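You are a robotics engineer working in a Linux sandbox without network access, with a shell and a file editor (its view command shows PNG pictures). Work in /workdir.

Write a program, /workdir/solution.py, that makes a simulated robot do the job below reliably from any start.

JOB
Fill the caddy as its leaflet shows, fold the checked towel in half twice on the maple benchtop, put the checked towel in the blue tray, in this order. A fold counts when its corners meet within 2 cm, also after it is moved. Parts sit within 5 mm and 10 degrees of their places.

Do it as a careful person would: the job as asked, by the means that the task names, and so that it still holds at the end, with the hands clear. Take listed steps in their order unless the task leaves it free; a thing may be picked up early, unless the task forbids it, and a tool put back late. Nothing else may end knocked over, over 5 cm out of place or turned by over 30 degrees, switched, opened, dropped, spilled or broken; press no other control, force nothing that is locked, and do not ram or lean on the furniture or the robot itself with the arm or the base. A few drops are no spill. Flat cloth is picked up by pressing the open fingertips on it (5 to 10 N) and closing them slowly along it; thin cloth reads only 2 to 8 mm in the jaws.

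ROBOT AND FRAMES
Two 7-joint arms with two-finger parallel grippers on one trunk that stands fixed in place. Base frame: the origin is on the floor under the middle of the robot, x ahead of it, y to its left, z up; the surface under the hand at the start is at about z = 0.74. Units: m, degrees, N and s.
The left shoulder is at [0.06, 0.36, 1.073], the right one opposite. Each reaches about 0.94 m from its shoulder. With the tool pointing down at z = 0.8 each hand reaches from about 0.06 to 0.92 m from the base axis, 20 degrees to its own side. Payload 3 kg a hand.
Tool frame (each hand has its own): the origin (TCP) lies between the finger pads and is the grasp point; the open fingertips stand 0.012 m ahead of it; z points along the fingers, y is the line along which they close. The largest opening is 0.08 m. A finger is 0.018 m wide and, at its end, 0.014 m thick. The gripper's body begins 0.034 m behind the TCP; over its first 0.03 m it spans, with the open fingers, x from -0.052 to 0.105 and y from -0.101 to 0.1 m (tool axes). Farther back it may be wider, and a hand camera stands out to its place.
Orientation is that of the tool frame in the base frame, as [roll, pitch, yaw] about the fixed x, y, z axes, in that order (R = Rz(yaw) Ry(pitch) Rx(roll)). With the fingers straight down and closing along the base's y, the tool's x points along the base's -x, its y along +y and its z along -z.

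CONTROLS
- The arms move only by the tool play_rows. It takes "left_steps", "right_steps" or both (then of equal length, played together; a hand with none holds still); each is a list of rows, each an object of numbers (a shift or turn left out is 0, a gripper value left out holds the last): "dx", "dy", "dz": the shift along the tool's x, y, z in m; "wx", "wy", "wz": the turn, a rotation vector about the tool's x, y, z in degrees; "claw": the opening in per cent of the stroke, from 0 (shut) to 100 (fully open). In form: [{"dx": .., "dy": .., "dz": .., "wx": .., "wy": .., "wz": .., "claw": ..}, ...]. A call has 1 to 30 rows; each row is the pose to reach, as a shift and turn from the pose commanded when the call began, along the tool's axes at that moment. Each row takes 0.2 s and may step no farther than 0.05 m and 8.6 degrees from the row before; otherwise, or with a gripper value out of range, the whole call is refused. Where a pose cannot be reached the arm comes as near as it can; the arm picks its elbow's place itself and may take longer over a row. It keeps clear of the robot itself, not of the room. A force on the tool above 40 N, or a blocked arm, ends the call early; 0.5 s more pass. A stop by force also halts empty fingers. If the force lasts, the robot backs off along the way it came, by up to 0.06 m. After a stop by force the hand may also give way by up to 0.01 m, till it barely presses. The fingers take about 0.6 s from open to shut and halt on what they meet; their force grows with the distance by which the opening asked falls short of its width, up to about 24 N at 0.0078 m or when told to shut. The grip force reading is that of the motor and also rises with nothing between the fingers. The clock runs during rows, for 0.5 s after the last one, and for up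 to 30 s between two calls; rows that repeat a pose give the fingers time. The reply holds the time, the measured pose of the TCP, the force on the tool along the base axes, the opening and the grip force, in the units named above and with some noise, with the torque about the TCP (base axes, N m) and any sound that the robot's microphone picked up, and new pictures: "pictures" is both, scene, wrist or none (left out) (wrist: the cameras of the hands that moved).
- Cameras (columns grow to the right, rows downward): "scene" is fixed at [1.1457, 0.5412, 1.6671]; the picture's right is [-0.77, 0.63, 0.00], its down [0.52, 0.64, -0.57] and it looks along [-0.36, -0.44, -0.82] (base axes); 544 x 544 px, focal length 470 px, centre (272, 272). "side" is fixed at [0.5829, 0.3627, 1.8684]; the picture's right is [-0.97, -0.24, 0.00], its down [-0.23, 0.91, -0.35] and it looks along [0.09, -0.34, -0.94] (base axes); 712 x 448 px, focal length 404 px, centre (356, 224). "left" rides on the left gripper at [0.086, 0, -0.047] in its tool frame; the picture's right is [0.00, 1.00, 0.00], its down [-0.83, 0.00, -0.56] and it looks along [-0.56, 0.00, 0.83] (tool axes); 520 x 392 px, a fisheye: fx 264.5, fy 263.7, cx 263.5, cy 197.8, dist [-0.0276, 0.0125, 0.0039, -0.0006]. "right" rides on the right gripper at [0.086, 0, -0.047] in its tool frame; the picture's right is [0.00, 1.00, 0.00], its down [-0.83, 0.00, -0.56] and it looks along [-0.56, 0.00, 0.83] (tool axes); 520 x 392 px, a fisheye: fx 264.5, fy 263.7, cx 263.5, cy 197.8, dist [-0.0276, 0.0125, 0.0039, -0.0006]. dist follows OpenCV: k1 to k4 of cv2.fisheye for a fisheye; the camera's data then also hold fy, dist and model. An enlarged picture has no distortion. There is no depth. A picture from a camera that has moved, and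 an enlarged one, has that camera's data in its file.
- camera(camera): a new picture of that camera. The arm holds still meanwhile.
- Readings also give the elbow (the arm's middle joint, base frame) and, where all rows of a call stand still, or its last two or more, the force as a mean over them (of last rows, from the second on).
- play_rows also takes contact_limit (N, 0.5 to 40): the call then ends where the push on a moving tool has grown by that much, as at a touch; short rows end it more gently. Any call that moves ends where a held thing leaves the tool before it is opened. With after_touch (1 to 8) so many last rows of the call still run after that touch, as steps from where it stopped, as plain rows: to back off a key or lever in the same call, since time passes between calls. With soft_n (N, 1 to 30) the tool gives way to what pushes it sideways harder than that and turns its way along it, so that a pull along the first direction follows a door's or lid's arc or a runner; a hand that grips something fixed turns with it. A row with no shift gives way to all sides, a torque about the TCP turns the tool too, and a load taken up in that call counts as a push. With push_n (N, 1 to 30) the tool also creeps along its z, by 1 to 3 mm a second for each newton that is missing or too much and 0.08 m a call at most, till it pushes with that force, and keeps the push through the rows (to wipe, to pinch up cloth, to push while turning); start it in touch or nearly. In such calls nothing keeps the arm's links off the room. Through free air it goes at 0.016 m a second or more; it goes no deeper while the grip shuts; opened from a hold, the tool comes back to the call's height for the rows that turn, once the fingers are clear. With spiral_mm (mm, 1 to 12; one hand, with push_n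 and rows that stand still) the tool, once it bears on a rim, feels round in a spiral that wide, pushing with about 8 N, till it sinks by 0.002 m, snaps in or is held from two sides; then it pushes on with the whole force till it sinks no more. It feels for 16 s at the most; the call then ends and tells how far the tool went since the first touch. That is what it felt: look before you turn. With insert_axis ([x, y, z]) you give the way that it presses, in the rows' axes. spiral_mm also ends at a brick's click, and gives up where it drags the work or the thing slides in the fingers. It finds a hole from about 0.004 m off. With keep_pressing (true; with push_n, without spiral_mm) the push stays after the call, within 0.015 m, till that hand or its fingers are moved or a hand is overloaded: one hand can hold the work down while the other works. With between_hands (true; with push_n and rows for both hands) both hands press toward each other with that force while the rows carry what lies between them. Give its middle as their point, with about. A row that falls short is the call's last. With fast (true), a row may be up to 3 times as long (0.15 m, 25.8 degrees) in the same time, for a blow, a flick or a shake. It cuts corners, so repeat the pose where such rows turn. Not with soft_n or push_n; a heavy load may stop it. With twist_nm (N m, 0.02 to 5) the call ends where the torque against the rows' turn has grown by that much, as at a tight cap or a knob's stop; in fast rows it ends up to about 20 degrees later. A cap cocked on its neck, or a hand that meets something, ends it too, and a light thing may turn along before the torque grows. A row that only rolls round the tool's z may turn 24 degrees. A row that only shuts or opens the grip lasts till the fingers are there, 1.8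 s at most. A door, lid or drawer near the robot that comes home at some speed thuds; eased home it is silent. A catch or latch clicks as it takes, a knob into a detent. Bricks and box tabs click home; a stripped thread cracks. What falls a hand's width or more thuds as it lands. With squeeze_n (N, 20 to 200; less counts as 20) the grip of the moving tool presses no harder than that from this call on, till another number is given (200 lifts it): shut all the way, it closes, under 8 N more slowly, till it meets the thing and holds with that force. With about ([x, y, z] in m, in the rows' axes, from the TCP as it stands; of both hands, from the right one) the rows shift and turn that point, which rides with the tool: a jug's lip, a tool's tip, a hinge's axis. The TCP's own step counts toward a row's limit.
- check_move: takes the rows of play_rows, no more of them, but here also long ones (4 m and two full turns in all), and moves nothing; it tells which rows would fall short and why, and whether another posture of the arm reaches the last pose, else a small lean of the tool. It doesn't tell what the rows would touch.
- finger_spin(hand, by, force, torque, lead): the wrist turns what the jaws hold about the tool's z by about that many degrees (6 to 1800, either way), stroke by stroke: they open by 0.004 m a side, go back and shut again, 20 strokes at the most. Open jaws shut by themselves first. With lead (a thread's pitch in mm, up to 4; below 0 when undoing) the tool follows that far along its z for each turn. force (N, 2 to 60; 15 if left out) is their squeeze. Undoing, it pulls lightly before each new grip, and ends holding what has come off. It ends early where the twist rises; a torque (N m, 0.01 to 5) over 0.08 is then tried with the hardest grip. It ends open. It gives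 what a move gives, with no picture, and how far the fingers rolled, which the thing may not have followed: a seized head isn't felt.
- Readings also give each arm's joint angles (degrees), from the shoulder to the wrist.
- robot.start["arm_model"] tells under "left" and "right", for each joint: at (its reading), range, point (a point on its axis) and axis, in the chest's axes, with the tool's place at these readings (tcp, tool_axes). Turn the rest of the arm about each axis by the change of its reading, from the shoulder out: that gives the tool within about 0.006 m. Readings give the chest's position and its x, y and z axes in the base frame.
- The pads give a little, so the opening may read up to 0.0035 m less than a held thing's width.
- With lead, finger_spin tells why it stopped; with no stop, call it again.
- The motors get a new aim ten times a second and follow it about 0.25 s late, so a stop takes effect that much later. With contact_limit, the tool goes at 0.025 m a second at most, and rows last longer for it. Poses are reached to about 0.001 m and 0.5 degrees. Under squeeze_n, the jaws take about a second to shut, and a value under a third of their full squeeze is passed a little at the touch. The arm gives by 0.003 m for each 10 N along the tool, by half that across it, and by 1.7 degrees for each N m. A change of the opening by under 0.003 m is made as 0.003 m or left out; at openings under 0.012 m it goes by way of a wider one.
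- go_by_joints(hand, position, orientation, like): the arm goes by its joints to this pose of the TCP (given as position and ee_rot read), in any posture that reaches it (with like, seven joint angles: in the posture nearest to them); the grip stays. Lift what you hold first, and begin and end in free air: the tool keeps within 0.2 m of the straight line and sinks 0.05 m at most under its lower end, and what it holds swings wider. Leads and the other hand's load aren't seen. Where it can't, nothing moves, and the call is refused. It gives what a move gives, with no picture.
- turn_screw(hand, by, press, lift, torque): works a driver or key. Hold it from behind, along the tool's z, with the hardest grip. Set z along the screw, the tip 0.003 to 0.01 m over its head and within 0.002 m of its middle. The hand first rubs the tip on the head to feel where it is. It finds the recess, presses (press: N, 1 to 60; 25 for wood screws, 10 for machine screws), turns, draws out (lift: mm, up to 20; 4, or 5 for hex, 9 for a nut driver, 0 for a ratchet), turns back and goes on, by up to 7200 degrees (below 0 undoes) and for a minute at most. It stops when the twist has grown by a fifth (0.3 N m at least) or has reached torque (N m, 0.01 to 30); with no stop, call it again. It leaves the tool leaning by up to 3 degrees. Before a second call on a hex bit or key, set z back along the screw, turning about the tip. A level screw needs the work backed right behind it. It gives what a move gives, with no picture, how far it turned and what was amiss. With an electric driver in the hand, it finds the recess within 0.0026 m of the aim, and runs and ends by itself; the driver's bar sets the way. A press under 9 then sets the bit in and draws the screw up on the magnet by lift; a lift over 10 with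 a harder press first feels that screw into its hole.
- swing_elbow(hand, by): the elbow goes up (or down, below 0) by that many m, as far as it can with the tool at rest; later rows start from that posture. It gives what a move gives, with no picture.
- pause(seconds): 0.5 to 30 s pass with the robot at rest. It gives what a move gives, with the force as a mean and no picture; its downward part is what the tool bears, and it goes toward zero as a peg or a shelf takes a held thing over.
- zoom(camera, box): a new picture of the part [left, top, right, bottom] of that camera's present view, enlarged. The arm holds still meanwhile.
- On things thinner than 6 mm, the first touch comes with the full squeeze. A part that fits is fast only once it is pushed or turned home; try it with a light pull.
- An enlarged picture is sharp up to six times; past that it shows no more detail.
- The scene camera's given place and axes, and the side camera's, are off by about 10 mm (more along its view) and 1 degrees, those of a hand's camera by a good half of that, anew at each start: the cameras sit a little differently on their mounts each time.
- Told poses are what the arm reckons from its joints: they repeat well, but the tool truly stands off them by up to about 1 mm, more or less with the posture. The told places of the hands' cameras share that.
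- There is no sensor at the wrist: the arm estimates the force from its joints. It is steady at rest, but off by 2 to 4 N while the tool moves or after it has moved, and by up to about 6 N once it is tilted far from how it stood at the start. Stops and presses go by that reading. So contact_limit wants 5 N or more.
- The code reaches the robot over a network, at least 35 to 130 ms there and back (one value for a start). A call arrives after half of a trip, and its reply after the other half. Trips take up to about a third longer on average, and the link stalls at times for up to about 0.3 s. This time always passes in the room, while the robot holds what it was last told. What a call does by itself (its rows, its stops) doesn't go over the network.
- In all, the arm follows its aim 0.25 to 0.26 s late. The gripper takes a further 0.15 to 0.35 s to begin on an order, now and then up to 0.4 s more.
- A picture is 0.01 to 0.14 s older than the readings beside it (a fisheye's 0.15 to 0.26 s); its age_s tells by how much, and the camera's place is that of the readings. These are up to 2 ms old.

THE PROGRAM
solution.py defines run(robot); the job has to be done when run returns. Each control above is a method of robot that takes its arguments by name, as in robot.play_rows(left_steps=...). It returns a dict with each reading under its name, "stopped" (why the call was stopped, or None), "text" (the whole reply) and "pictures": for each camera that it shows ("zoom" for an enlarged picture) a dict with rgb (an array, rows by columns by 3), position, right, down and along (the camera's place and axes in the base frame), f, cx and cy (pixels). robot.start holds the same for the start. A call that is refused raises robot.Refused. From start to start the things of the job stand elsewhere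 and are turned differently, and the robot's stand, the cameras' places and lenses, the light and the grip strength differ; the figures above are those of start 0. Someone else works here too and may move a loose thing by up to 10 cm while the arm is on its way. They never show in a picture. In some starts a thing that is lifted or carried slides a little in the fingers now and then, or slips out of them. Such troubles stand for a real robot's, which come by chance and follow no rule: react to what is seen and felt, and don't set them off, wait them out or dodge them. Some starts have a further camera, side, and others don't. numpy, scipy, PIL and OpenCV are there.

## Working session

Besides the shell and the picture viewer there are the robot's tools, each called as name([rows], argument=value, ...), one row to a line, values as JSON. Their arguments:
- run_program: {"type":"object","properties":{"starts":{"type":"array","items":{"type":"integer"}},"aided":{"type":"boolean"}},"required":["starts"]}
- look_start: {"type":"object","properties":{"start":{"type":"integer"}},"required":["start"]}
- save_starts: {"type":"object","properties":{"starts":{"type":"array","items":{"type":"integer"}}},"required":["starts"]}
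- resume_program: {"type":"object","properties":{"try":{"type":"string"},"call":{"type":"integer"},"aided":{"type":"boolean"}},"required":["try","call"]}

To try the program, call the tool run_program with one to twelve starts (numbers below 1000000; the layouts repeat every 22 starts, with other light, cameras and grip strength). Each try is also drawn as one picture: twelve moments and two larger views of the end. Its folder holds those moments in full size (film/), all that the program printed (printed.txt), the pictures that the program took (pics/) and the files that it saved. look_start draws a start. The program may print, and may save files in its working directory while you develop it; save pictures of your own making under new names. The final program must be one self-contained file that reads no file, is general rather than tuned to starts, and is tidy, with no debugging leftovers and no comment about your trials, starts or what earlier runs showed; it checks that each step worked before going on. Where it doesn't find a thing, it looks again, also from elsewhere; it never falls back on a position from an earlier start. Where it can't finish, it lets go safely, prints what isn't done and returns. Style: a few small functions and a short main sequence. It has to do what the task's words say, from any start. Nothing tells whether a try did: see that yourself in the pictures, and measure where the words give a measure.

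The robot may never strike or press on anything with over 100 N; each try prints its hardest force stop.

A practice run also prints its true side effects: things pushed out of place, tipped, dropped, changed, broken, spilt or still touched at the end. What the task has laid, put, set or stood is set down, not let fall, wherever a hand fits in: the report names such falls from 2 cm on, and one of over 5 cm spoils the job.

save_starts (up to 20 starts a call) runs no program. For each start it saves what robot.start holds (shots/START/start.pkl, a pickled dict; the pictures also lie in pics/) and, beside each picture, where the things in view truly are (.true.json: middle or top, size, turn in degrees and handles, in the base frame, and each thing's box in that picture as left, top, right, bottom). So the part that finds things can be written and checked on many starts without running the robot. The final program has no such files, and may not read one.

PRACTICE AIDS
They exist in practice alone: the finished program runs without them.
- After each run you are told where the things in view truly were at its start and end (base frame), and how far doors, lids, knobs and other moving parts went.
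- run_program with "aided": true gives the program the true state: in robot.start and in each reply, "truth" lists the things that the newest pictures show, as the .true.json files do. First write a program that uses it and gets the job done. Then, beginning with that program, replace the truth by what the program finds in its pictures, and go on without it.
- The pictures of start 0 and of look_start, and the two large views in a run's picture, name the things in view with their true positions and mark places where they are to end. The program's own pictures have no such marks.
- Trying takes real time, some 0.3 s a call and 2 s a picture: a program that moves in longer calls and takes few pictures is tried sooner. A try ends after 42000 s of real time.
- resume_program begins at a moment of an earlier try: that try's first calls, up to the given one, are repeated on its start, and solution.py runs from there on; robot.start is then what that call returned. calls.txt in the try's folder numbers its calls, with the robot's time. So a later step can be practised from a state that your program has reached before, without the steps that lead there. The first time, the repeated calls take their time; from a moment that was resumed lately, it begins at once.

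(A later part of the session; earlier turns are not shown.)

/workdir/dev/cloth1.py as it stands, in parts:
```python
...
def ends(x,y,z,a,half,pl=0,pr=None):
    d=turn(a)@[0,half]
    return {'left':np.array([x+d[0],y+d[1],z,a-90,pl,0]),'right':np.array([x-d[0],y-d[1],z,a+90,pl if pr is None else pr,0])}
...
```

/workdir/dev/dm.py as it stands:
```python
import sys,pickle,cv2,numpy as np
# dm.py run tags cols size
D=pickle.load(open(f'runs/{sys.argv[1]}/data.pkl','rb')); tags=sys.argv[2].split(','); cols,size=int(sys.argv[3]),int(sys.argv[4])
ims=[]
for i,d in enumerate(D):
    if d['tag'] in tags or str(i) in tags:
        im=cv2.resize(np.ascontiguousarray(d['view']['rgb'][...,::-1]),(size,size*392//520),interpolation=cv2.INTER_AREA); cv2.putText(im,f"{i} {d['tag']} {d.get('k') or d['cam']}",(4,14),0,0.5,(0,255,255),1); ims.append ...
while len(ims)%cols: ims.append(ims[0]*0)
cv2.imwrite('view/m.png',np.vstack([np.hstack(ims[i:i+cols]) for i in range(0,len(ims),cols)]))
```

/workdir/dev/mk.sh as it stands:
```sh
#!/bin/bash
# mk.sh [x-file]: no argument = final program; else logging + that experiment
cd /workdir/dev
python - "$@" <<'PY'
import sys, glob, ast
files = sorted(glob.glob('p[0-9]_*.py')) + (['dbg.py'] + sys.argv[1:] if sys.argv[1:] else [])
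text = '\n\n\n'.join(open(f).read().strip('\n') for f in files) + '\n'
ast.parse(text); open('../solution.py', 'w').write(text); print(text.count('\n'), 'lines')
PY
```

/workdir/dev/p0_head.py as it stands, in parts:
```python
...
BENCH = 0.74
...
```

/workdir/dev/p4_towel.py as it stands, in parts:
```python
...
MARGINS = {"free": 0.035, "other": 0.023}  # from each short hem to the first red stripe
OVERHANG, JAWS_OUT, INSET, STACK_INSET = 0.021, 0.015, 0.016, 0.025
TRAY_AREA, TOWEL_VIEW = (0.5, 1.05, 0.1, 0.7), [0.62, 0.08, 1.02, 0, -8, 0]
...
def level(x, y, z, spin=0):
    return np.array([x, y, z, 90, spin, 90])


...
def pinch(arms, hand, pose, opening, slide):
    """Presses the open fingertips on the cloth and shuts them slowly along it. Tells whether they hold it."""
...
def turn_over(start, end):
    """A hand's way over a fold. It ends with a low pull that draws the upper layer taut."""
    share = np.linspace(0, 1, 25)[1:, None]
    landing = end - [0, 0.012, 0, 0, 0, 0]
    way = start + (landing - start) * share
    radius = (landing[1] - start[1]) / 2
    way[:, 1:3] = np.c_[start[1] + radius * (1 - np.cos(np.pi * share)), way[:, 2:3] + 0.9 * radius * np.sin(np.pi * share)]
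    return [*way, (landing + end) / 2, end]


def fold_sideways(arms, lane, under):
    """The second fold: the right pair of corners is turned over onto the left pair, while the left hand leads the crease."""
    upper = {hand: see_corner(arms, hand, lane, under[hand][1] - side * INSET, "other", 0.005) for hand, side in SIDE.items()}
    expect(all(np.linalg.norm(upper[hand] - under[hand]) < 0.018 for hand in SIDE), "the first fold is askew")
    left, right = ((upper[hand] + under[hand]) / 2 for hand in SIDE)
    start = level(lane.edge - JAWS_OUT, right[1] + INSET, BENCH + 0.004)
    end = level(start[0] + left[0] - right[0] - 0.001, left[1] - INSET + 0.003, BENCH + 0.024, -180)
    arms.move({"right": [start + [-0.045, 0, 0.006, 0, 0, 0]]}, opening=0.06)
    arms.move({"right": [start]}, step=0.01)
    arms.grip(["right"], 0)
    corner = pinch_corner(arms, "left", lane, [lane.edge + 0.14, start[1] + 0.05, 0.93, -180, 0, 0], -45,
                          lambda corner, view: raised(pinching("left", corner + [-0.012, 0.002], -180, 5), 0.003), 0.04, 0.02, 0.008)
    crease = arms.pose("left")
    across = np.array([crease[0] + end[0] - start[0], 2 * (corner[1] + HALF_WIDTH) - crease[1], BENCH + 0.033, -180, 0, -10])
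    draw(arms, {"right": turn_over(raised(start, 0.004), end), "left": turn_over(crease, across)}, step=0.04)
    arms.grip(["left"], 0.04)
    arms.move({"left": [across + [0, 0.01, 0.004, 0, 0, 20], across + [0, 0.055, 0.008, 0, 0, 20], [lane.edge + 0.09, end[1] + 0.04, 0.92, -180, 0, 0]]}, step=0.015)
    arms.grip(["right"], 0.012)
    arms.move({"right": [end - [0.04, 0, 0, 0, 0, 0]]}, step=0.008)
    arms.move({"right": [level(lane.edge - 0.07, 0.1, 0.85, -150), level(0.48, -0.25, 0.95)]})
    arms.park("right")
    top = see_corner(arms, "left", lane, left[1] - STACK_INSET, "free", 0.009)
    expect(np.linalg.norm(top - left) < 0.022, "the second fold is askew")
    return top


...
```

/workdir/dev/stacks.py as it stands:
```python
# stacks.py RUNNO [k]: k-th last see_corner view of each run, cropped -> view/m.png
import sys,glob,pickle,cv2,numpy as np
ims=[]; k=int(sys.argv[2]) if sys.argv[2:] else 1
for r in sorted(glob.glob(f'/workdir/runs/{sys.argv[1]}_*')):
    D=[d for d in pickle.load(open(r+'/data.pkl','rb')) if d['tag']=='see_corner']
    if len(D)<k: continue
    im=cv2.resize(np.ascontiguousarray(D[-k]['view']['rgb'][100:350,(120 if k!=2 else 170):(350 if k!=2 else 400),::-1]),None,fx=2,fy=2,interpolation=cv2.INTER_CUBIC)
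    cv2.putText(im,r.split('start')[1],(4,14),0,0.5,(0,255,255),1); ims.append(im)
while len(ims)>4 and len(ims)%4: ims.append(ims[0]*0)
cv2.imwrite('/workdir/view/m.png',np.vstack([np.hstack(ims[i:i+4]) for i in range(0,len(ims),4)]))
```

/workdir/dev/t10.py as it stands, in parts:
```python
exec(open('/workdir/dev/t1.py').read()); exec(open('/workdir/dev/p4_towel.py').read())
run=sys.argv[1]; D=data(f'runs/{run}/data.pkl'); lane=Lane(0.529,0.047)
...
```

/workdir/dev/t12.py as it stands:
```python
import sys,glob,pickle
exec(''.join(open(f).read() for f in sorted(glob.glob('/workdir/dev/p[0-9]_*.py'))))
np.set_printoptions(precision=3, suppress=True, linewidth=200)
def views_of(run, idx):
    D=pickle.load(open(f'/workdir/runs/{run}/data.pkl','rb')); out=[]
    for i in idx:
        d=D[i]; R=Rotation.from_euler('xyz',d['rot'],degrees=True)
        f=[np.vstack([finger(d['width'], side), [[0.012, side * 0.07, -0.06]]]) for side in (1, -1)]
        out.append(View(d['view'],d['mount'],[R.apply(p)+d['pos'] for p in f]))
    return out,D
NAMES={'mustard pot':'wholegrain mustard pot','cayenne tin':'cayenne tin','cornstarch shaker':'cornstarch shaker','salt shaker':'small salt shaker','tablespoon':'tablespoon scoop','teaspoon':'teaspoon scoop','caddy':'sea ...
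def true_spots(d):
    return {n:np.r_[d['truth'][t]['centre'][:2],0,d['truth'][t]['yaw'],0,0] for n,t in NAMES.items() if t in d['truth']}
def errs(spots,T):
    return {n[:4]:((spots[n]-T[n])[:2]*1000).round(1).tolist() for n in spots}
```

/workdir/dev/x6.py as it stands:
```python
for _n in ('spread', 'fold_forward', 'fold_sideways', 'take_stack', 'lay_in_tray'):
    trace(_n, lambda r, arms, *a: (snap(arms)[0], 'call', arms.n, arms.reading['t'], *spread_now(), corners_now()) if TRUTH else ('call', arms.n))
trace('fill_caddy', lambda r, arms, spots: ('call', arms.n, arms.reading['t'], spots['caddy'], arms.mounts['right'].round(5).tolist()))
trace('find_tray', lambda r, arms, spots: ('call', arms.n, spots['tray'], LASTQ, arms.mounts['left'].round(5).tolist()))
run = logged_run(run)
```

View /workdir/view/m.png

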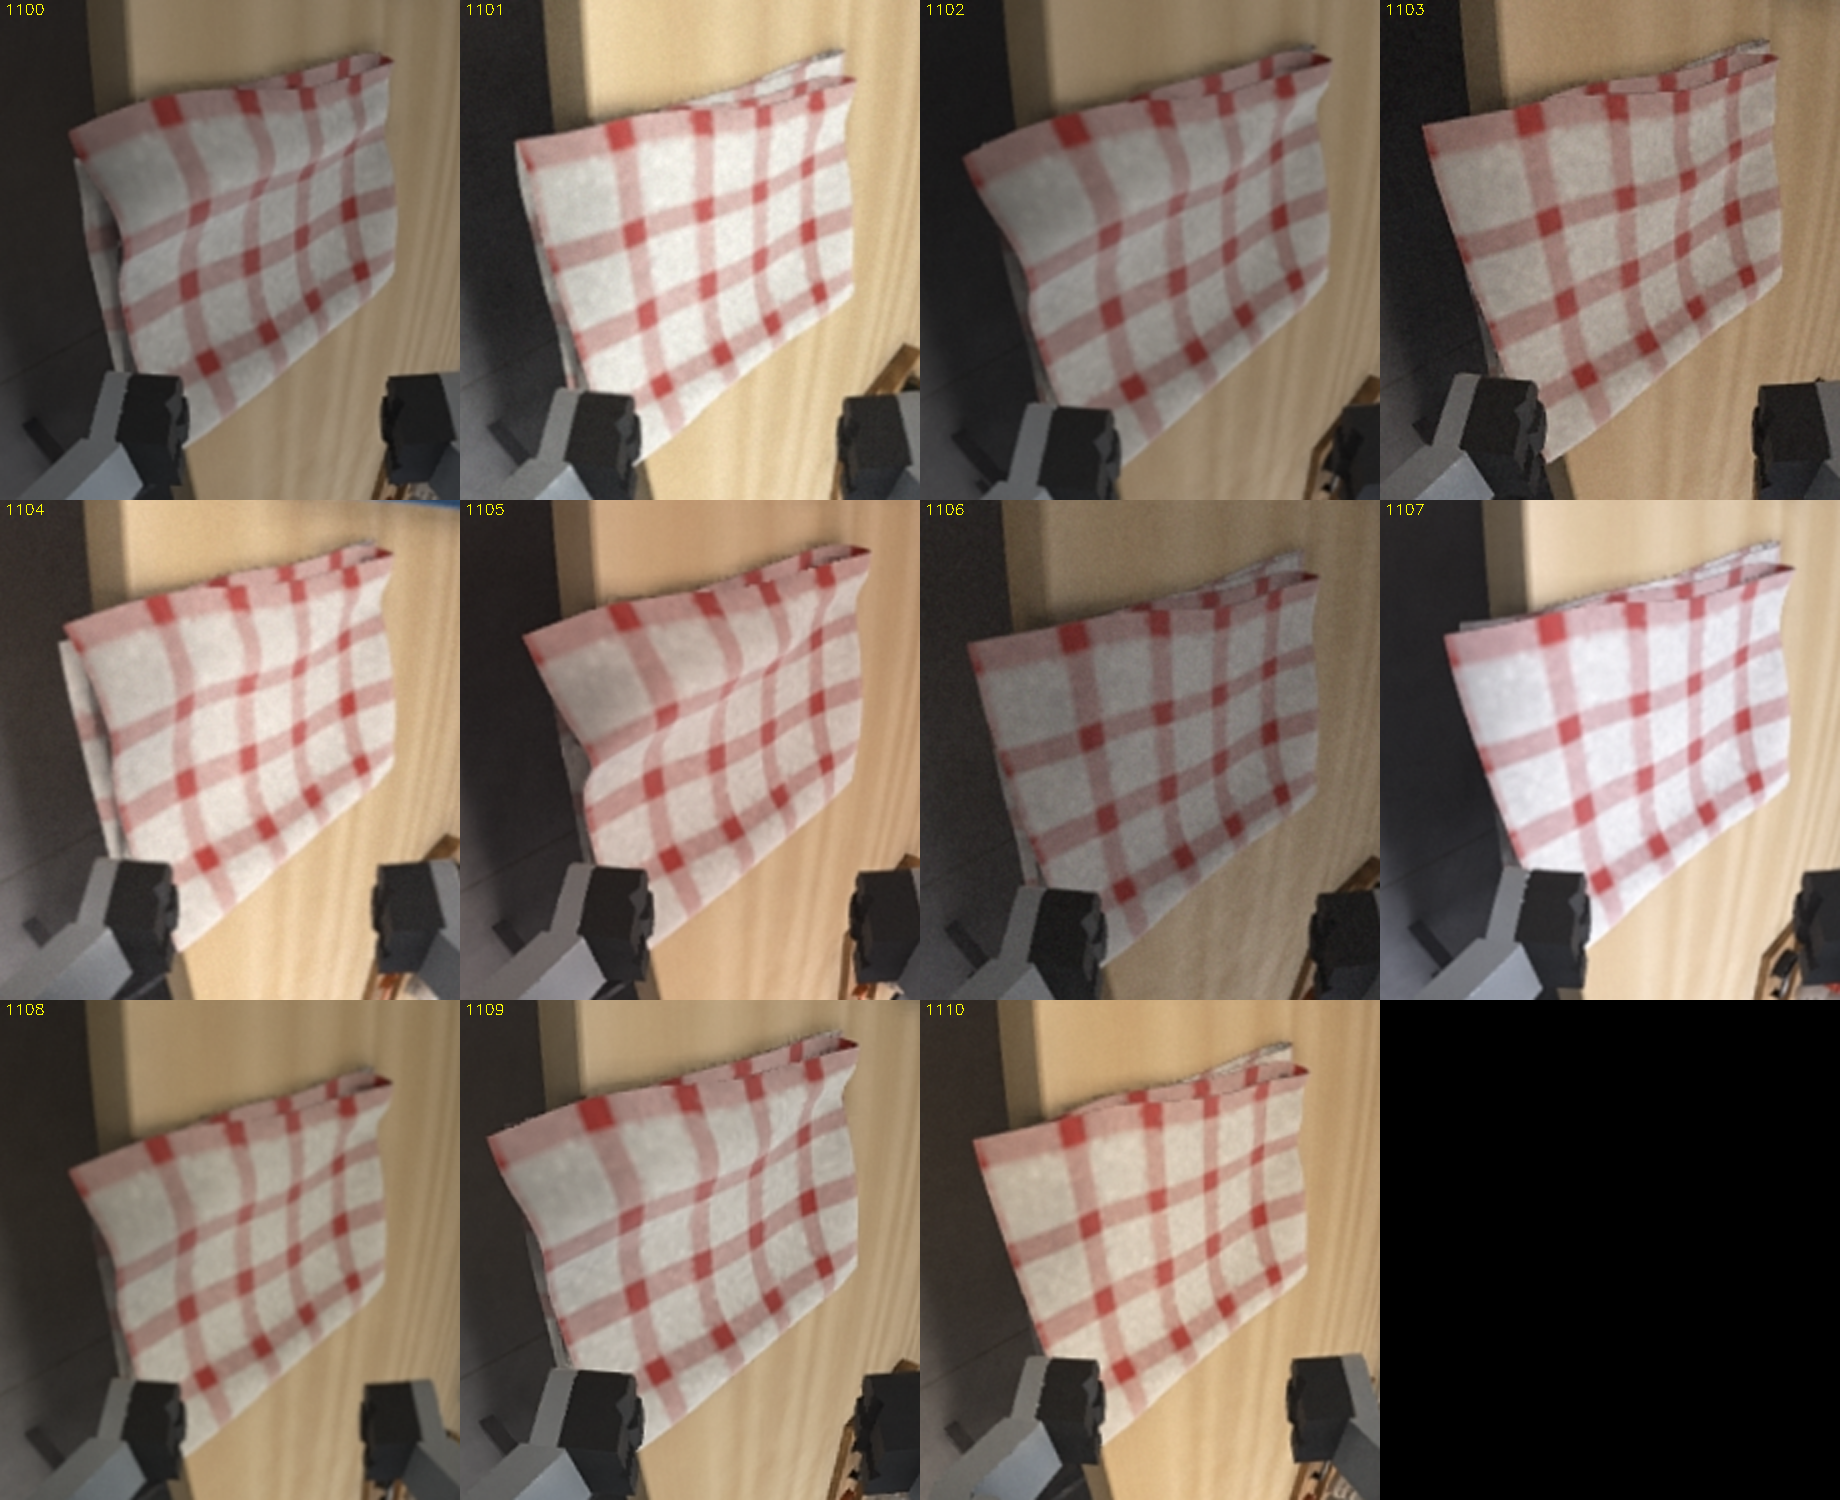

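```bash
cd /workdir
cp dev/p4_towel.py dev/old_p4_080.txt
python - <<'EOF'
p='dev/p4_towel.py'; s=open(p).read()
s=s.replace("landing = end - [0, 0.012, 0, 0, 0, 0]","landing = end - [0, 0.022, 0, 0, 0, 0]")
s=s.replace("return [*way, (landing + end) / 2, end]","return [*way, *np.linspace(landing, end, 5)[1:]]")
s=s.replace('''    start = level(lane.edge - JAWS_OUT, right[1] + INSET, BENCH + 0.004)
    end = level(start[0] + left[0] - right[0] - 0.001, left[1] - INSET + 0.003, BENCH + 0.024, -180)
''','''    goal = left + OUT_OF_SQUARE
    start = level(lane.edge - JAWS_OUT, right[1] + INSET, BENCH + 0.004)
    end = level(start[0] + goal[0] - right[0], goal[1] - INSET, BENCH + 0.024, -180)
''')
s=s.replace("np.linalg.norm(top - left) < 0.022","np.linalg.norm(top - goal) < 0.022")
s=s.replace("OVERHANG, JAWS_OUT,","OUT_OF_SQUARE = (-0.007, 0.005)  # the offset of the open corners that lets the corners at the crease meet as well\nOVERHANG, JAWS_OUT,")
open(p,'w').write(s)
EOF
dev/mk.sh x6.py
```

```text
1070 lines
```

run_program(starts=[1111,1112,1113,1114,1115,1116,1117,1118,1119,1120,1121], aided=true)

```text
start 1111: the program ran to its end; ended at 506 s after 237 calls; force stops 0; side effects: none; picture: runs/084_start1111/film.png
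truly, at the start (base frame, m): seasoning caddy middle [0.851, -0.29, 0.753], turned -82.0 degrees; wholegrain mustard pot middle [0.716, -0.292, 0.778], turned -85.0 degrees; cayenne tin middle [0.715, -0.135, 0.779], turned -92.0 degrees; cornstarch shaker middle [0.725, -0.39, 0.783], turned -87.0 degrees; small salt shaker middle [0.693, -0.226, 0.774], turned -78.0 degrees; tablespoon scoop middle [0.636, -0.346, 0.75], turned -68.0 degrees; teaspoon scoop middle [0.647, -0.14, 0.748], turned -118.0 degrees; checked towel middle [0.767, 0.066, 0.745], its own corners [[0.588, 0.21, 0.744], [0.809, 0.107, 0.763], [0.916, -0.11, 0.741], [0.9, 0.207, 0.741]], 65% lying open; maple benchtop top [0.93, 0.0, 0.74], turned -90.0 degrees; linen tray top [0.792, 0.397, 0.744], turned -76.0 degrees; blue tray middle [0.792, 0.397, 0.75], turned -76.0 degrees
truly, at the end (base frame, m): seasoning caddy middle [0.851, -0.29, 0.753], turned -82.0 degrees; wholegrain mustard pot middle [0.868, -0.196, 0.784], turned -77.0 degrees; cayenne tin middle [0.877, -0.26, 0.785], turned 99.0 degrees; cornstarch shaker middle [0.887, -0.322, 0.789], turned -89.0 degrees; small salt shaker middle [0.895, -0.384, 0.78], turned -80.0 degrees; tablespoon scoop middle [0.804, -0.232, 0.756], turned -82.0 degrees; teaspoon scoop middle [0.822, -0.356, 0.754], turned -82.0 degrees; checked towel middle [0.777, 0.399, 0.748], its own corners [[0.666, 0.449, 0.747], [0.672, 0.445, 0.747], [0.677, 0.452, 0.746], [0.678, 0.445, 0.745]], 27% lying open; maple benchtop top [0.93, 0.0, 0.74], turned -90.0 degrees; linen tray top [0.791, 0.396, 0.744], turned -76.0 degrees; blue tray middle [0.791, 0.396, 0.75], turned -76.0 degrees
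real 973 sim 506.0

start 1112: the program ran to its end; ended at 477 s after 229 calls; force stops 0; side effects: none; picture: runs/084_start1112/film.png
truly, at the start (base frame, m): seasoning caddy middle [0.841, -0.286, 0.753], turned -84.0 degrees; wholegrain mustard pot middle [0.705, -0.287, 0.778], turned -95.0 degrees; cayenne tin middle [0.663, -0.083, 0.779], turned -65.0 degrees; cornstarch shaker middle [0.688, -0.367, 0.783], turned -100.0 degrees; small salt shaker middle [0.695, -0.195, 0.774], turned -77.0 degrees; tablespoon scoop middle [0.575, -0.206, 0.75], turned -91.0 degrees; teaspoon scoop middle [0.591, -0.087, 0.748], turned -116.0 degrees; checked towel middle [0.767, 0.066, 0.745], its own corners [[0.588, 0.21, 0.744], [0.809, 0.107, 0.763], [0.916, -0.11, 0.741], [0.9, 0.207, 0.741]], 65% lying open; maple benchtop top [0.93, 0.0, 0.74], turned -90.0 degrees; linen tray top [0.806, 0.405, 0.744], turned -85.0 degrees
truly, at the end (base frame, m): seasoning caddy middle [0.841, -0.286, 0.753], turned -84.0 degrees; wholegrain mustard pot middle [0.862, -0.194, 0.784], turned -109.0 degrees; cayenne tin middle [0.868, -0.258, 0.785], turned 95.0 degrees; cornstarch shaker middle [0.875, -0.32, 0.789], turned -104.0 degrees; small salt shaker middle [0.88, -0.383, 0.78], turned -80.0 degrees; tablespoon scoop middle [0.795, -0.226, 0.756], turned -87.0 degrees; teaspoon scoop middle [0.806, -0.352, 0.754], turned -84.0 degrees; checked towel middle [0.8, 0.407, 0.749], its own corners [[0.698, 0.472, 0.75], [0.704, 0.468, 0.748], [0.705, 0.473, 0.747], [0.703, 0.466, 0.745]], 26% lying open; maple benchtop top [0.93, 0.0, 0.74], turned -90.0 degrees; linen tray top [0.804, 0.406, 0.744], turned -85.0 degrees; blue tray middle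 [0.804, 0.406, 0.75], turned -85.0 degrees
real 913 sim 477.2

start 1113: the program ran to its end; ended at 482 s after 230 calls; force stops 0; side effects: none; picture: runs/084_start1113/film.png
truly, at the start (base frame, m): seasoning caddy middle [0.856, -0.33, 0.753], turned -80.0 degrees; wholegrain mustard pot middle [0.705, -0.271, 0.778], turned -86.0 degrees; cayenne tin middle [0.734, -0.077, 0.779], turned -49.0 degrees; cornstarch shaker middle [0.714, -0.38, 0.783], turned -105.0 degrees; small salt shaker middle [0.778, -0.148, 0.774], turned -81.0 degrees; tablespoon scoop middle [0.579, -0.263, 0.75], turned -90.0 degrees; teaspoon scoop middle [0.623, -0.088, 0.748], turned -61.0 degrees; checked towel middle [0.767, 0.066, 0.745], its own corners [[0.588, 0.21, 0.744], [0.809, 0.107, 0.763], [0.916, -0.11, 0.741], [0.9, 0.207, 0.741]], 65% lying open; maple benchtop top [0.93, 0.0, 0.74], turned -90.0 degrees; linen tray top [0.725, 0.405, 0.744], turned -101.0 degrees; blue tray middle [0.725, 0.405, 0.75], turned -101.0 degrees; orange breading pan middle [0.62, -1.175, 0.765], turned 0.0 degrees
truly, at the end (base frame, m): seasoning caddy middle [0.855, -0.33, 0.753], turned -81.0 degrees; wholegrain mustard pot middle [0.871, -0.237, 0.784], turned -86.0 degrees; cayenne tin middle [0.88, -0.301, 0.785], turned 100.0 degrees; cornstarch shaker middle [0.892, -0.362, 0.789], turned -105.0 degrees; small salt shaker middle [0.902, -0.423, 0.78], turned -62.0 degrees; tablespoon scoop middle [0.806, -0.274, 0.756], turned -82.0 degrees; teaspoon scoop middle [0.827, -0.4, 0.754], turned -80.0 degrees; checked towel middle [0.713, 0.417, 0.749], its own corners [[0.632, 0.507, 0.749], [0.636, 0.503, 0.748], [0.641, 0.507, 0.746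], [0.641, 0.5, 0.745]], 26% lying open; maple benchtop top [0.93, 0.0, 0.74], turned -90.0 degrees; linen tray top [0.724, 0.405, 0.744], turned -101.0 degrees; blue tray middle [0.724, 0.405, 0.75], turned -101.0 degrees
real 923 sim 481.7

start 1114: the program ran to its end; ended at 466 s after 229 calls; force stops 0; side effects: none; picture: runs/084_start1114/film.png
truly, at the start (base frame, m): seasoning caddy middle [0.848, -0.338, 0.753], turned -78.0 degrees; wholegrain mustard pot middle [0.697, -0.274, 0.778], turned -86.0 degrees; cayenne tin middle [0.713, -0.119, 0.779], turned -90.0 degrees; cornstarch shaker middle [0.709, -0.364, 0.783], turned -97.0 degrees; small salt shaker middle [0.71, -0.21, 0.774], turned -83.0 degrees; tablespoon scoop middle [0.625, -0.319, 0.75], turned -101.0 degrees; teaspoon scoop middle [0.601, -0.089, 0.748], turned -121.0 degrees; checked towel middle [0.767, 0.066, 0.745], its own corners [[0.588, 0.21, 0.744], [0.809, 0.107, 0.763], [0.916, -0.11, 0.741], [0.9, 0.207, 0.741]], 65% lying open; maple benchtop top [0.93, 0.0, 0.74], turned -90.0 degrees; linen tray top [0.738, 0.392, 0.744], turned -99.0 degrees; blue tray middle [0.738, 0.392, 0.75], turned -99.0 degrees
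truly, at the end (base frame, m): seasoning caddy middle [0.849, -0.338, 0.753], turned -78.0 degrees; wholegrain mustard pot middle [0.861, -0.243, 0.784], turned -85.0 degrees; cayenne tin middle [0.873, -0.307, 0.785], turned 102.0 degrees; cornstarch shaker middle [0.887, -0.367, 0.789], turned -95.0 degrees; small salt shaker middle [0.898, -0.429, 0.78], turned -82.0 degrees; tablespoon scoop middle [0.798, -0.283, 0.756], turned -79.0 degrees; teaspoon scoop middle [0.823, -0.406, 0.754], turned -78.0 degrees; checked towel middle [0.729, 0.399, 0.749], its own corners [[0.645, 0.488, 0.75], [0.649, 0.482, 0.749], [0.656, 0.486, 0.747], [0.654, 0.481, 0.745]], 26% lying open; maple benchtop top [0.93, 0.0, 0.74], turned -90.0 degrees; linen tray top [0.738, 0.392, 0.744], turned -99.0 degrees; blue tray middle [0.738, 0.392, 0.75], turned -99.0 degrees
real 885 sim 465.9

start 1115: the program ran to its end; ended at 484 s after 236 calls; force stops 0; side effects: none; picture: runs/084_start1115/film.png
truly, at the start (base frame, m): seasoning caddy middle [0.836, -0.264, 0.753], turned -86.0 degrees; wholegrain mustard pot middle [0.709, -0.299, 0.778], turned -79.0 degrees; cayenne tin middle [0.7, -0.066, 0.779], turned -85.0 degrees; cornstarch shaker middle [0.793, -0.467, 0.783], turned -64.0 degrees; small salt shaker middle [0.681, -0.205, 0.774], turned -93.0 degrees; tablespoon scoop middle [0.623, -0.301, 0.75], turned -79.0 degrees; teaspoon scoop middle [0.586, -0.069, 0.748], turned -112.0 degrees; checked towel middle [0.767, 0.066, 0.745], its own corners [[0.588, 0.21, 0.744], [0.809, 0.107, 0.763], [0.916, -0.11, 0.741], [0.9, 0.207, 0.741]], 65% lying open; maple benchtop top [0.93, 0.0, 0.74], turned -90.0 degrees; linen tray top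 [0.839, 0.357, 0.744], turned -95.0 degrees; blue tray middle [0.839, 0.357, 0.75], turned -95.0 degrees
truly, at the end (base frame, m): seasoning caddy middle [0.836, -0.264, 0.753], turned -86.0 degrees; wholegrain mustard pot middle [0.859, -0.172, 0.784], turned -74.0 degrees; cayenne tin middle [0.865, -0.235, 0.785], turned 95.0 degrees; cornstarch shaker middle [0.87, -0.298, 0.789], turned -70.0 degrees; small salt shaker middle [0.874, -0.36, 0.78], turned -86.0 degrees; tablespoon scoop middle [0.793, -0.203, 0.756], turned -86.0 degrees; teaspoon scoop middle [0.803, -0.329, 0.754], turned -85.0 degrees; checked towel middle [0.827, 0.362, 0.75], its own corners [[0.734, 0.442, 0.747], [0.738, 0.439, 0.746], [0.746, 0.442, 0.747], [0.751, 0.436, 0.745]], 26% lying open; maple benchtop top [0.93, 0.0, 0.74], turned -90.0 degrees; linen tray top [0.838, 0.357, 0.744], turned -95.0 degrees
real 957 sim 483.6

start 1116: the program ran to its end; ended at 465 s after 223 calls; force stops 0; side effects: none; picture: runs/084_start1116/film.png
truly, at the start (base frame, m): seasoning caddy middle [0.856, -0.326, 0.753], turned -75.0 degrees; wholegrain mustard pot middle [0.696, -0.276, 0.778], turned -86.0 degrees; cayenne tin middle [0.672, -0.079, 0.779], turned -98.0 degrees; cornstarch shaker middle [0.681, -0.41, 0.783], turned -89.0 degrees; small salt shaker middle [0.714, -0.198, 0.774], turned -81.0 degrees; tablespoon scoop middle [0.58, -0.287, 0.75], turned -93.0 degrees; teaspoon scoop middle [0.587, -0.128, 0.748], turned -72.0 degrees; checked towel middle [0.767, 0.066, 0.745], its own corners [[0.588, 0.21, 0.744], [0.809, 0.107, 0.763], [0.916, -0.11, 0.741], [0.9, 0.207, 0.741]], 65% lying open; maple benchtop top [0.93, 0.0,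 0.74], turned -90.0 degrees; linen tray top [0.806, 0.399, 0.744], turned -111.0 degrees; blue tray middle [0.806, 0.399, 0.75], turned -111.0 degrees
truly, at the end (base frame, m): seasoning caddy middle [0.857, -0.326, 0.753], turned -75.0 degrees; wholegrain mustard pot middle [0.861, -0.232, 0.784], turned -90.0 degrees; cayenne tin middle [0.879, -0.294, 0.785], turned 106.0 degrees; cornstarch shaker middle [0.896, -0.354, 0.789], turned -93.0 degrees; small salt shaker middle [0.911, -0.413, 0.78], turned -86.0 degrees; tablespoon scoop middle [0.803, -0.275, 0.756], turned -74.0 degrees; teaspoon scoop middle [0.836, -0.397, 0.754], turned -74.0 degrees; checked towel middle [0.799, 0.412, 0.748], its own corners [[0.733, 0.514, 0.749], [0.735, 0.507, 0.748], [0.743, 0.512, 0.747], [0.742, 0.507, 0.745]], 27% lying open; maple benchtop top [0.93, 0.0, 0.74], turned -90.0 degrees; linen tray top [0.805, 0.4, 0.744], turned -111.0 degrees; blue tray middle [0.805, 0.4, 0.75], turned -111.0 degrees
real 853 sim 465.3

start 1117: the program ran to its end; ended at 516 s after 250 calls; force stops 0; side effects: none; picture: runs/084_start1117/film.png
truly, at the start (base frame, m): seasoning caddy middle [0.849, -0.325, 0.753], turned -85.0 degrees; wholegrain mustard pot middle [0.707, -0.275, 0.778], turned -101.0 degrees; cayenne tin middle [0.68, -0.091, 0.779], turned -66.0 degrees; cornstarch shaker middle [0.707, -0.419, 0.783], turned -72.0 degrees; small salt shaker middle [0.735, -0.193, 0.774], turned -88.0 degrees; tablespoon scoop middle [0.6, -0.321, 0.75], turned -55.0 degrees; teaspoon scoop middle [0.601, -0.141, 0.748], turned -76.0 degrees; checked towel middle [0.767, 0.066, 0.745], its own corners [[0.588, 0.21, 0.744], [0.809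, 0.107, 0.763], [0.916, -0.11, 0.741], [0.9, 0.207, 0.741]], 65% lying open; maple benchtop top [0.93, 0.0, 0.74], turned -90.0 degrees; linen tray top [0.843, 0.443, 0.744], turned -116.0 degrees; blue tray middle [0.843, 0.443, 0.75], turned -116.0 degrees
truly, at the end (base frame, m): seasoning caddy middle [0.85, -0.324, 0.753], turned -86.0 degrees; wholegrain mustard pot middle [0.873, -0.232, 0.784], turned -97.0 degrees; cayenne tin middle [0.878, -0.297, 0.785], turned 95.0 degrees; cornstarch shaker middle [0.884, -0.358, 0.789], turned -78.0 degrees; small salt shaker middle [0.888, -0.421, 0.78], turned -81.0 degrees; tablespoon scoop middle [0.806, -0.264, 0.756], turned -86.0 degrees; teaspoon scoop middle [0.816, -0.39, 0.754], turned -85.0 degrees; checked towel middle [0.839, 0.45, 0.748], its own corners [[0.783, 0.559, 0.749], [0.786, 0.552, 0.748], [0.794, 0.555, 0.746], [0.789, 0.549, 0.745]], 27% lying open; maple benchtop top [0.93, 0.0, 0.74], turned -90.0 degrees; linen tray top [0.843, 0.443, 0.744], turned -116.0 degrees; blue tray middle [0.843, 0.443, 0.75], turned -116.0 degrees
Looking again: something has slipped out of the jaws.
real 928 sim 516.5

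start 1118: the program ran to its end; ended at 538 s after 257 calls; force stops 0; side effects: none; picture: runs/084_start1118/film.png
truly, at the start (base frame, m): seasoning caddy middle [0.827, -0.276, 0.753], turned -92.0 degrees; wholegrain mustard pot middle [0.702, -0.279, 0.778], turned -79.0 degrees; cayenne tin middle [0.708, -0.125, 0.779], turned -59.0 degrees; cornstarch shaker middle [0.707, -0.411, 0.783], turned -99.0 degrees; small salt shaker middle [0.685, -0.211, 0.774], turned -107.0 degrees; tablespoon scoop middle [0.626, -0.278, 0.75], turned -95.0 degrees; teaspoon scoop middle [0.578, -0.042, 0.748], turned -113.0 degrees; checked towel middle [0.767, 0.066, 0.745], its own corners [[0.588, 0.21, 0.744], [0.809, 0.107, 0.763], [0.916, -0.11, 0.741], [0.9, 0.207, 0.741]], 65% lying open; maple benchtop top [0.93, 0.0, 0.74], turned -90.0 degrees; linen tray top [0.824, 0.406, 0.744], turned -82.0 degrees; blue tray middle [0.824, 0.406, 0.75], turned -82.0 degrees
truly, at the end (base frame, m): seasoning caddy middle [0.826, -0.277, 0.753], turned -93.0 degrees; wholegrain mustard pot middle [0.86, -0.189, 0.784], turned -78.0 degrees; cayenne tin middle [0.857, -0.253, 0.785], turned 88.0 degrees; cornstarch shaker middle [0.855, -0.313, 0.789], turned -102.0 degrees; small salt shaker middle [0.852, -0.378, 0.78], turned -109.0 degrees; tablespoon scoop middle [0.789, -0.212, 0.756], turned -94.0 degrees; teaspoon scoop middle [0.783, -0.337, 0.754], turned -92.0 degrees; checked towel middle [0.809, 0.41, 0.749], its own corners [[0.7, 0.466, 0.748], [0.706, 0.461, 0.747], [0.714, 0.471, 0.746], [0.712, 0.462, 0.745]], 27% lying open; maple benchtop top [0.93, 0.0, 0.74], turned -90.0 degrees; linen tray top [0.823, 0.406, 0.744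], turned -82.0 degrees; blue tray middle [0.823, 0.406, 0.75], turned -82.0 degrees
Looking again: something has slipped out of the jaws.
real 976 sim 537.9

start 1119: the program ran to its end; ended at 472 s after 227 calls; force stops 0; side effects: none; picture: runs/084_start1119/film.png
truly, at the start (base frame, m): seasoning caddy middle [0.85, -0.266, 0.753], turned -93.0 degrees; wholegrain mustard pot middle [0.712, -0.295, 0.778], turned -80.0 degrees; cayenne tin middle [0.715, -0.047, 0.779], turned -79.0 degrees; cornstarch shaker middle [0.774, -0.456, 0.783], turned -119.0 degrees; small salt shaker middle [0.722, -0.211, 0.774], turned -109.0 degrees; tablespoon scoop middle [0.595, -0.321, 0.75], turned -104.0 degrees; teaspoon scoop middle [0.583, -0.145, 0.748], turned -92.0 degrees; checked towel middle [0.767, 0.066, 0.745], its own corners [[0.588, 0.21, 0.744], [0.809, 0.107, 0.763], [0.916, -0.11, 0.741], [0.9, 0.207, 0.741]], 65% lying open; maple benchtop top [0.93, 0.0, 0.74], turned -90.0 degrees; linen tray top [0.731, 0.391, 0.744], turned -117.0 degrees; blue tray middle [0.731, 0.391, 0.75], turned -117.0 degrees
truly, at the end (base frame, m): seasoning caddy middle [0.85, -0.266, 0.753], turned -93.0 degrees; wholegrain mustard pot middle [0.885, -0.178, 0.784], turned -84.0 degrees; cayenne tin middle [0.881, -0.241, 0.785], turned 87.0 degrees; cornstarch shaker middle [0.878, -0.303, 0.789], turned -122.0 degrees; small salt shaker middle [0.874, -0.367, 0.78], turned -109.0 degrees; tablespoon scoop middle [0.814, -0.199, 0.756], turned -95.0 degrees; teaspoon scoop middle [0.808, -0.326, 0.754], turned -94.0 degrees; checked towel middle [0.723, 0.398, 0.748], its own corners [[0.675, 0.511, 0.75], [0.675, 0.503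, 0.748], [0.683, 0.504, 0.746], [0.68, 0.499, 0.745]], 27% lying open; maple benchtop top [0.93, 0.0, 0.74], turned -90.0 degrees; linen tray top [0.731, 0.391, 0.744], turned -117.0 degrees; blue tray middle [0.731, 0.391, 0.75], turned -117.0 degrees
real 888 sim 471.5

start 1120: the program ran to its end; ended at 483 s after 237 calls; force stops 0; side effects: none; picture: runs/084_start1120/film.png
truly, at the start (base frame, m): seasoning caddy middle [0.846, -0.279, 0.753], turned -103.0 degrees; wholegrain mustard pot middle [0.694, -0.292, 0.778], turned -109.0 degrees; cayenne tin middle [0.693, -0.035, 0.779], turned -69.0 degrees; cornstarch shaker middle [0.697, -0.424, 0.783], turned -87.0 degrees; small salt shaker middle [0.708, -0.211, 0.774], turned -90.0 degrees; tablespoon scoop middle [0.594, -0.325, 0.75], turned -93.0 degrees; teaspoon scoop middle [0.601, -0.104, 0.748], turned -114.0 degrees; checked towel middle [0.767, 0.066, 0.745], its own corners [[0.588, 0.21, 0.744], [0.809, 0.107, 0.763], [0.916, -0.11, 0.741], [0.9, 0.207, 0.741]], 65% lying open; maple benchtop top [0.93, 0.0, 0.74], turned -90.0 degrees; linen tray top [0.832, 0.39, 0.744], turned -110.0 degrees
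truly, at the end (base frame, m): seasoning caddy middle [0.846, -0.279, 0.753], turned -103.0 degrees; wholegrain mustard pot middle [0.896, -0.199, 0.784], turned -111.0 degrees; cayenne tin middle [0.881, -0.261, 0.785], turned 77.0 degrees; cornstarch shaker middle [0.866, -0.321, 0.789], turned -90.0 degrees; small salt shaker middle [0.852, -0.383, 0.78], turned -93.0 degrees; tablespoon scoop middle [0.823, -0.208, 0.756], turned -104.0 degrees; teaspoon scoop middle [0.793, -0.332, 0.754], turned -102.0 degrees; checked towel middle [0.827, 0.4, 0.748], its own corners [[0.756, 0.502, 0.747], [0.761, 0.495, 0.747], [0.769, 0.497, 0.746], [0.765, 0.49, 0.745]], 27% lying open; maple benchtop top [0.93, 0.0, 0.74], turned -90.0 degrees; linen tray top [0.832, 0.39, 0.744], turned -110.0 degrees; blue tray middle [0.832, 0.39, 0.75], turned -110.0 degrees
real 946 sim 483.1

start 1121: the program ran to its end; ended at 301 s after 144 calls; force stops 0; side effects: none; picture: runs/084_start1121/film.png
truly, at the start (base frame, m): seasoning caddy middle [0.855, -0.286, 0.753], turned -109.0 degrees; wholegrain mustard pot middle [0.699, -0.292, 0.778], turned -82.0 degrees; cayenne tin middle [0.721, -0.097, 0.779], turned -70.0 degrees; cornstarch shaker middle [0.67, -0.396, 0.783], turned -105.0 degrees; small salt shaker middle [0.631, -0.078, 0.774], turned -85.0 degrees; tablespoon scoop middle [0.594, -0.343, 0.75], turned -107.0 degrees; teaspoon scoop middle [0.64, -0.155, 0.748], turned -91.0 degrees; checked towel middle [0.767, 0.067, 0.745], its own corners [[0.588, 0.21, 0.744], [0.809, 0.107, 0.763], [0.916, -0.11, 0.741], [0.9, 0.208, 0.741]], 65% lying open; maple benchtop top [0.93, 0.0, 0.74], turned -90.0 degrees; linen tray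 top [0.832, 0.353, 0.744], turned -80.0 degrees
truly, at the end (base frame, m): seasoning caddy middle [0.856, -0.285, 0.753], turned -109.0 degrees; wholegrain mustard pot middle [0.913, -0.209, 0.784], turned -80.0 degrees; cayenne tin middle [0.891, -0.271, 0.785], turned 72.0 degrees; cornstarch shaker middle [0.872, -0.329, 0.789], turned -103.0 degrees; small salt shaker middle [0.851, -0.389, 0.78], turned -83.0 degrees; tablespoon scoop middle [0.839, -0.212, 0.756], turned -110.0 degrees; teaspoon scoop middle [0.798, -0.332, 0.754], turned -108.0 degrees; checked towel middle [0.73, 0.087, 0.745], its own corners [[0.53, 0.196, 0.741], [0.783, 0.126, 0.771], [0.87, -0.109, 0.741], [0.834, 0.236, 0.741]], 61% lying open; maple benchtop top [0.93, 0.0, 0.74], turned -90.0 degrees; linen tray top [0.832, 0.353, 0.744], turned -80.0 degrees; blue tray middle [0.832, 0.353, 0.75], turned -80.0 degrees
Stopped: the towel was not seen. Not done: fold the towel twice, put the towel in the tray.
real 412 sim 301.4
```

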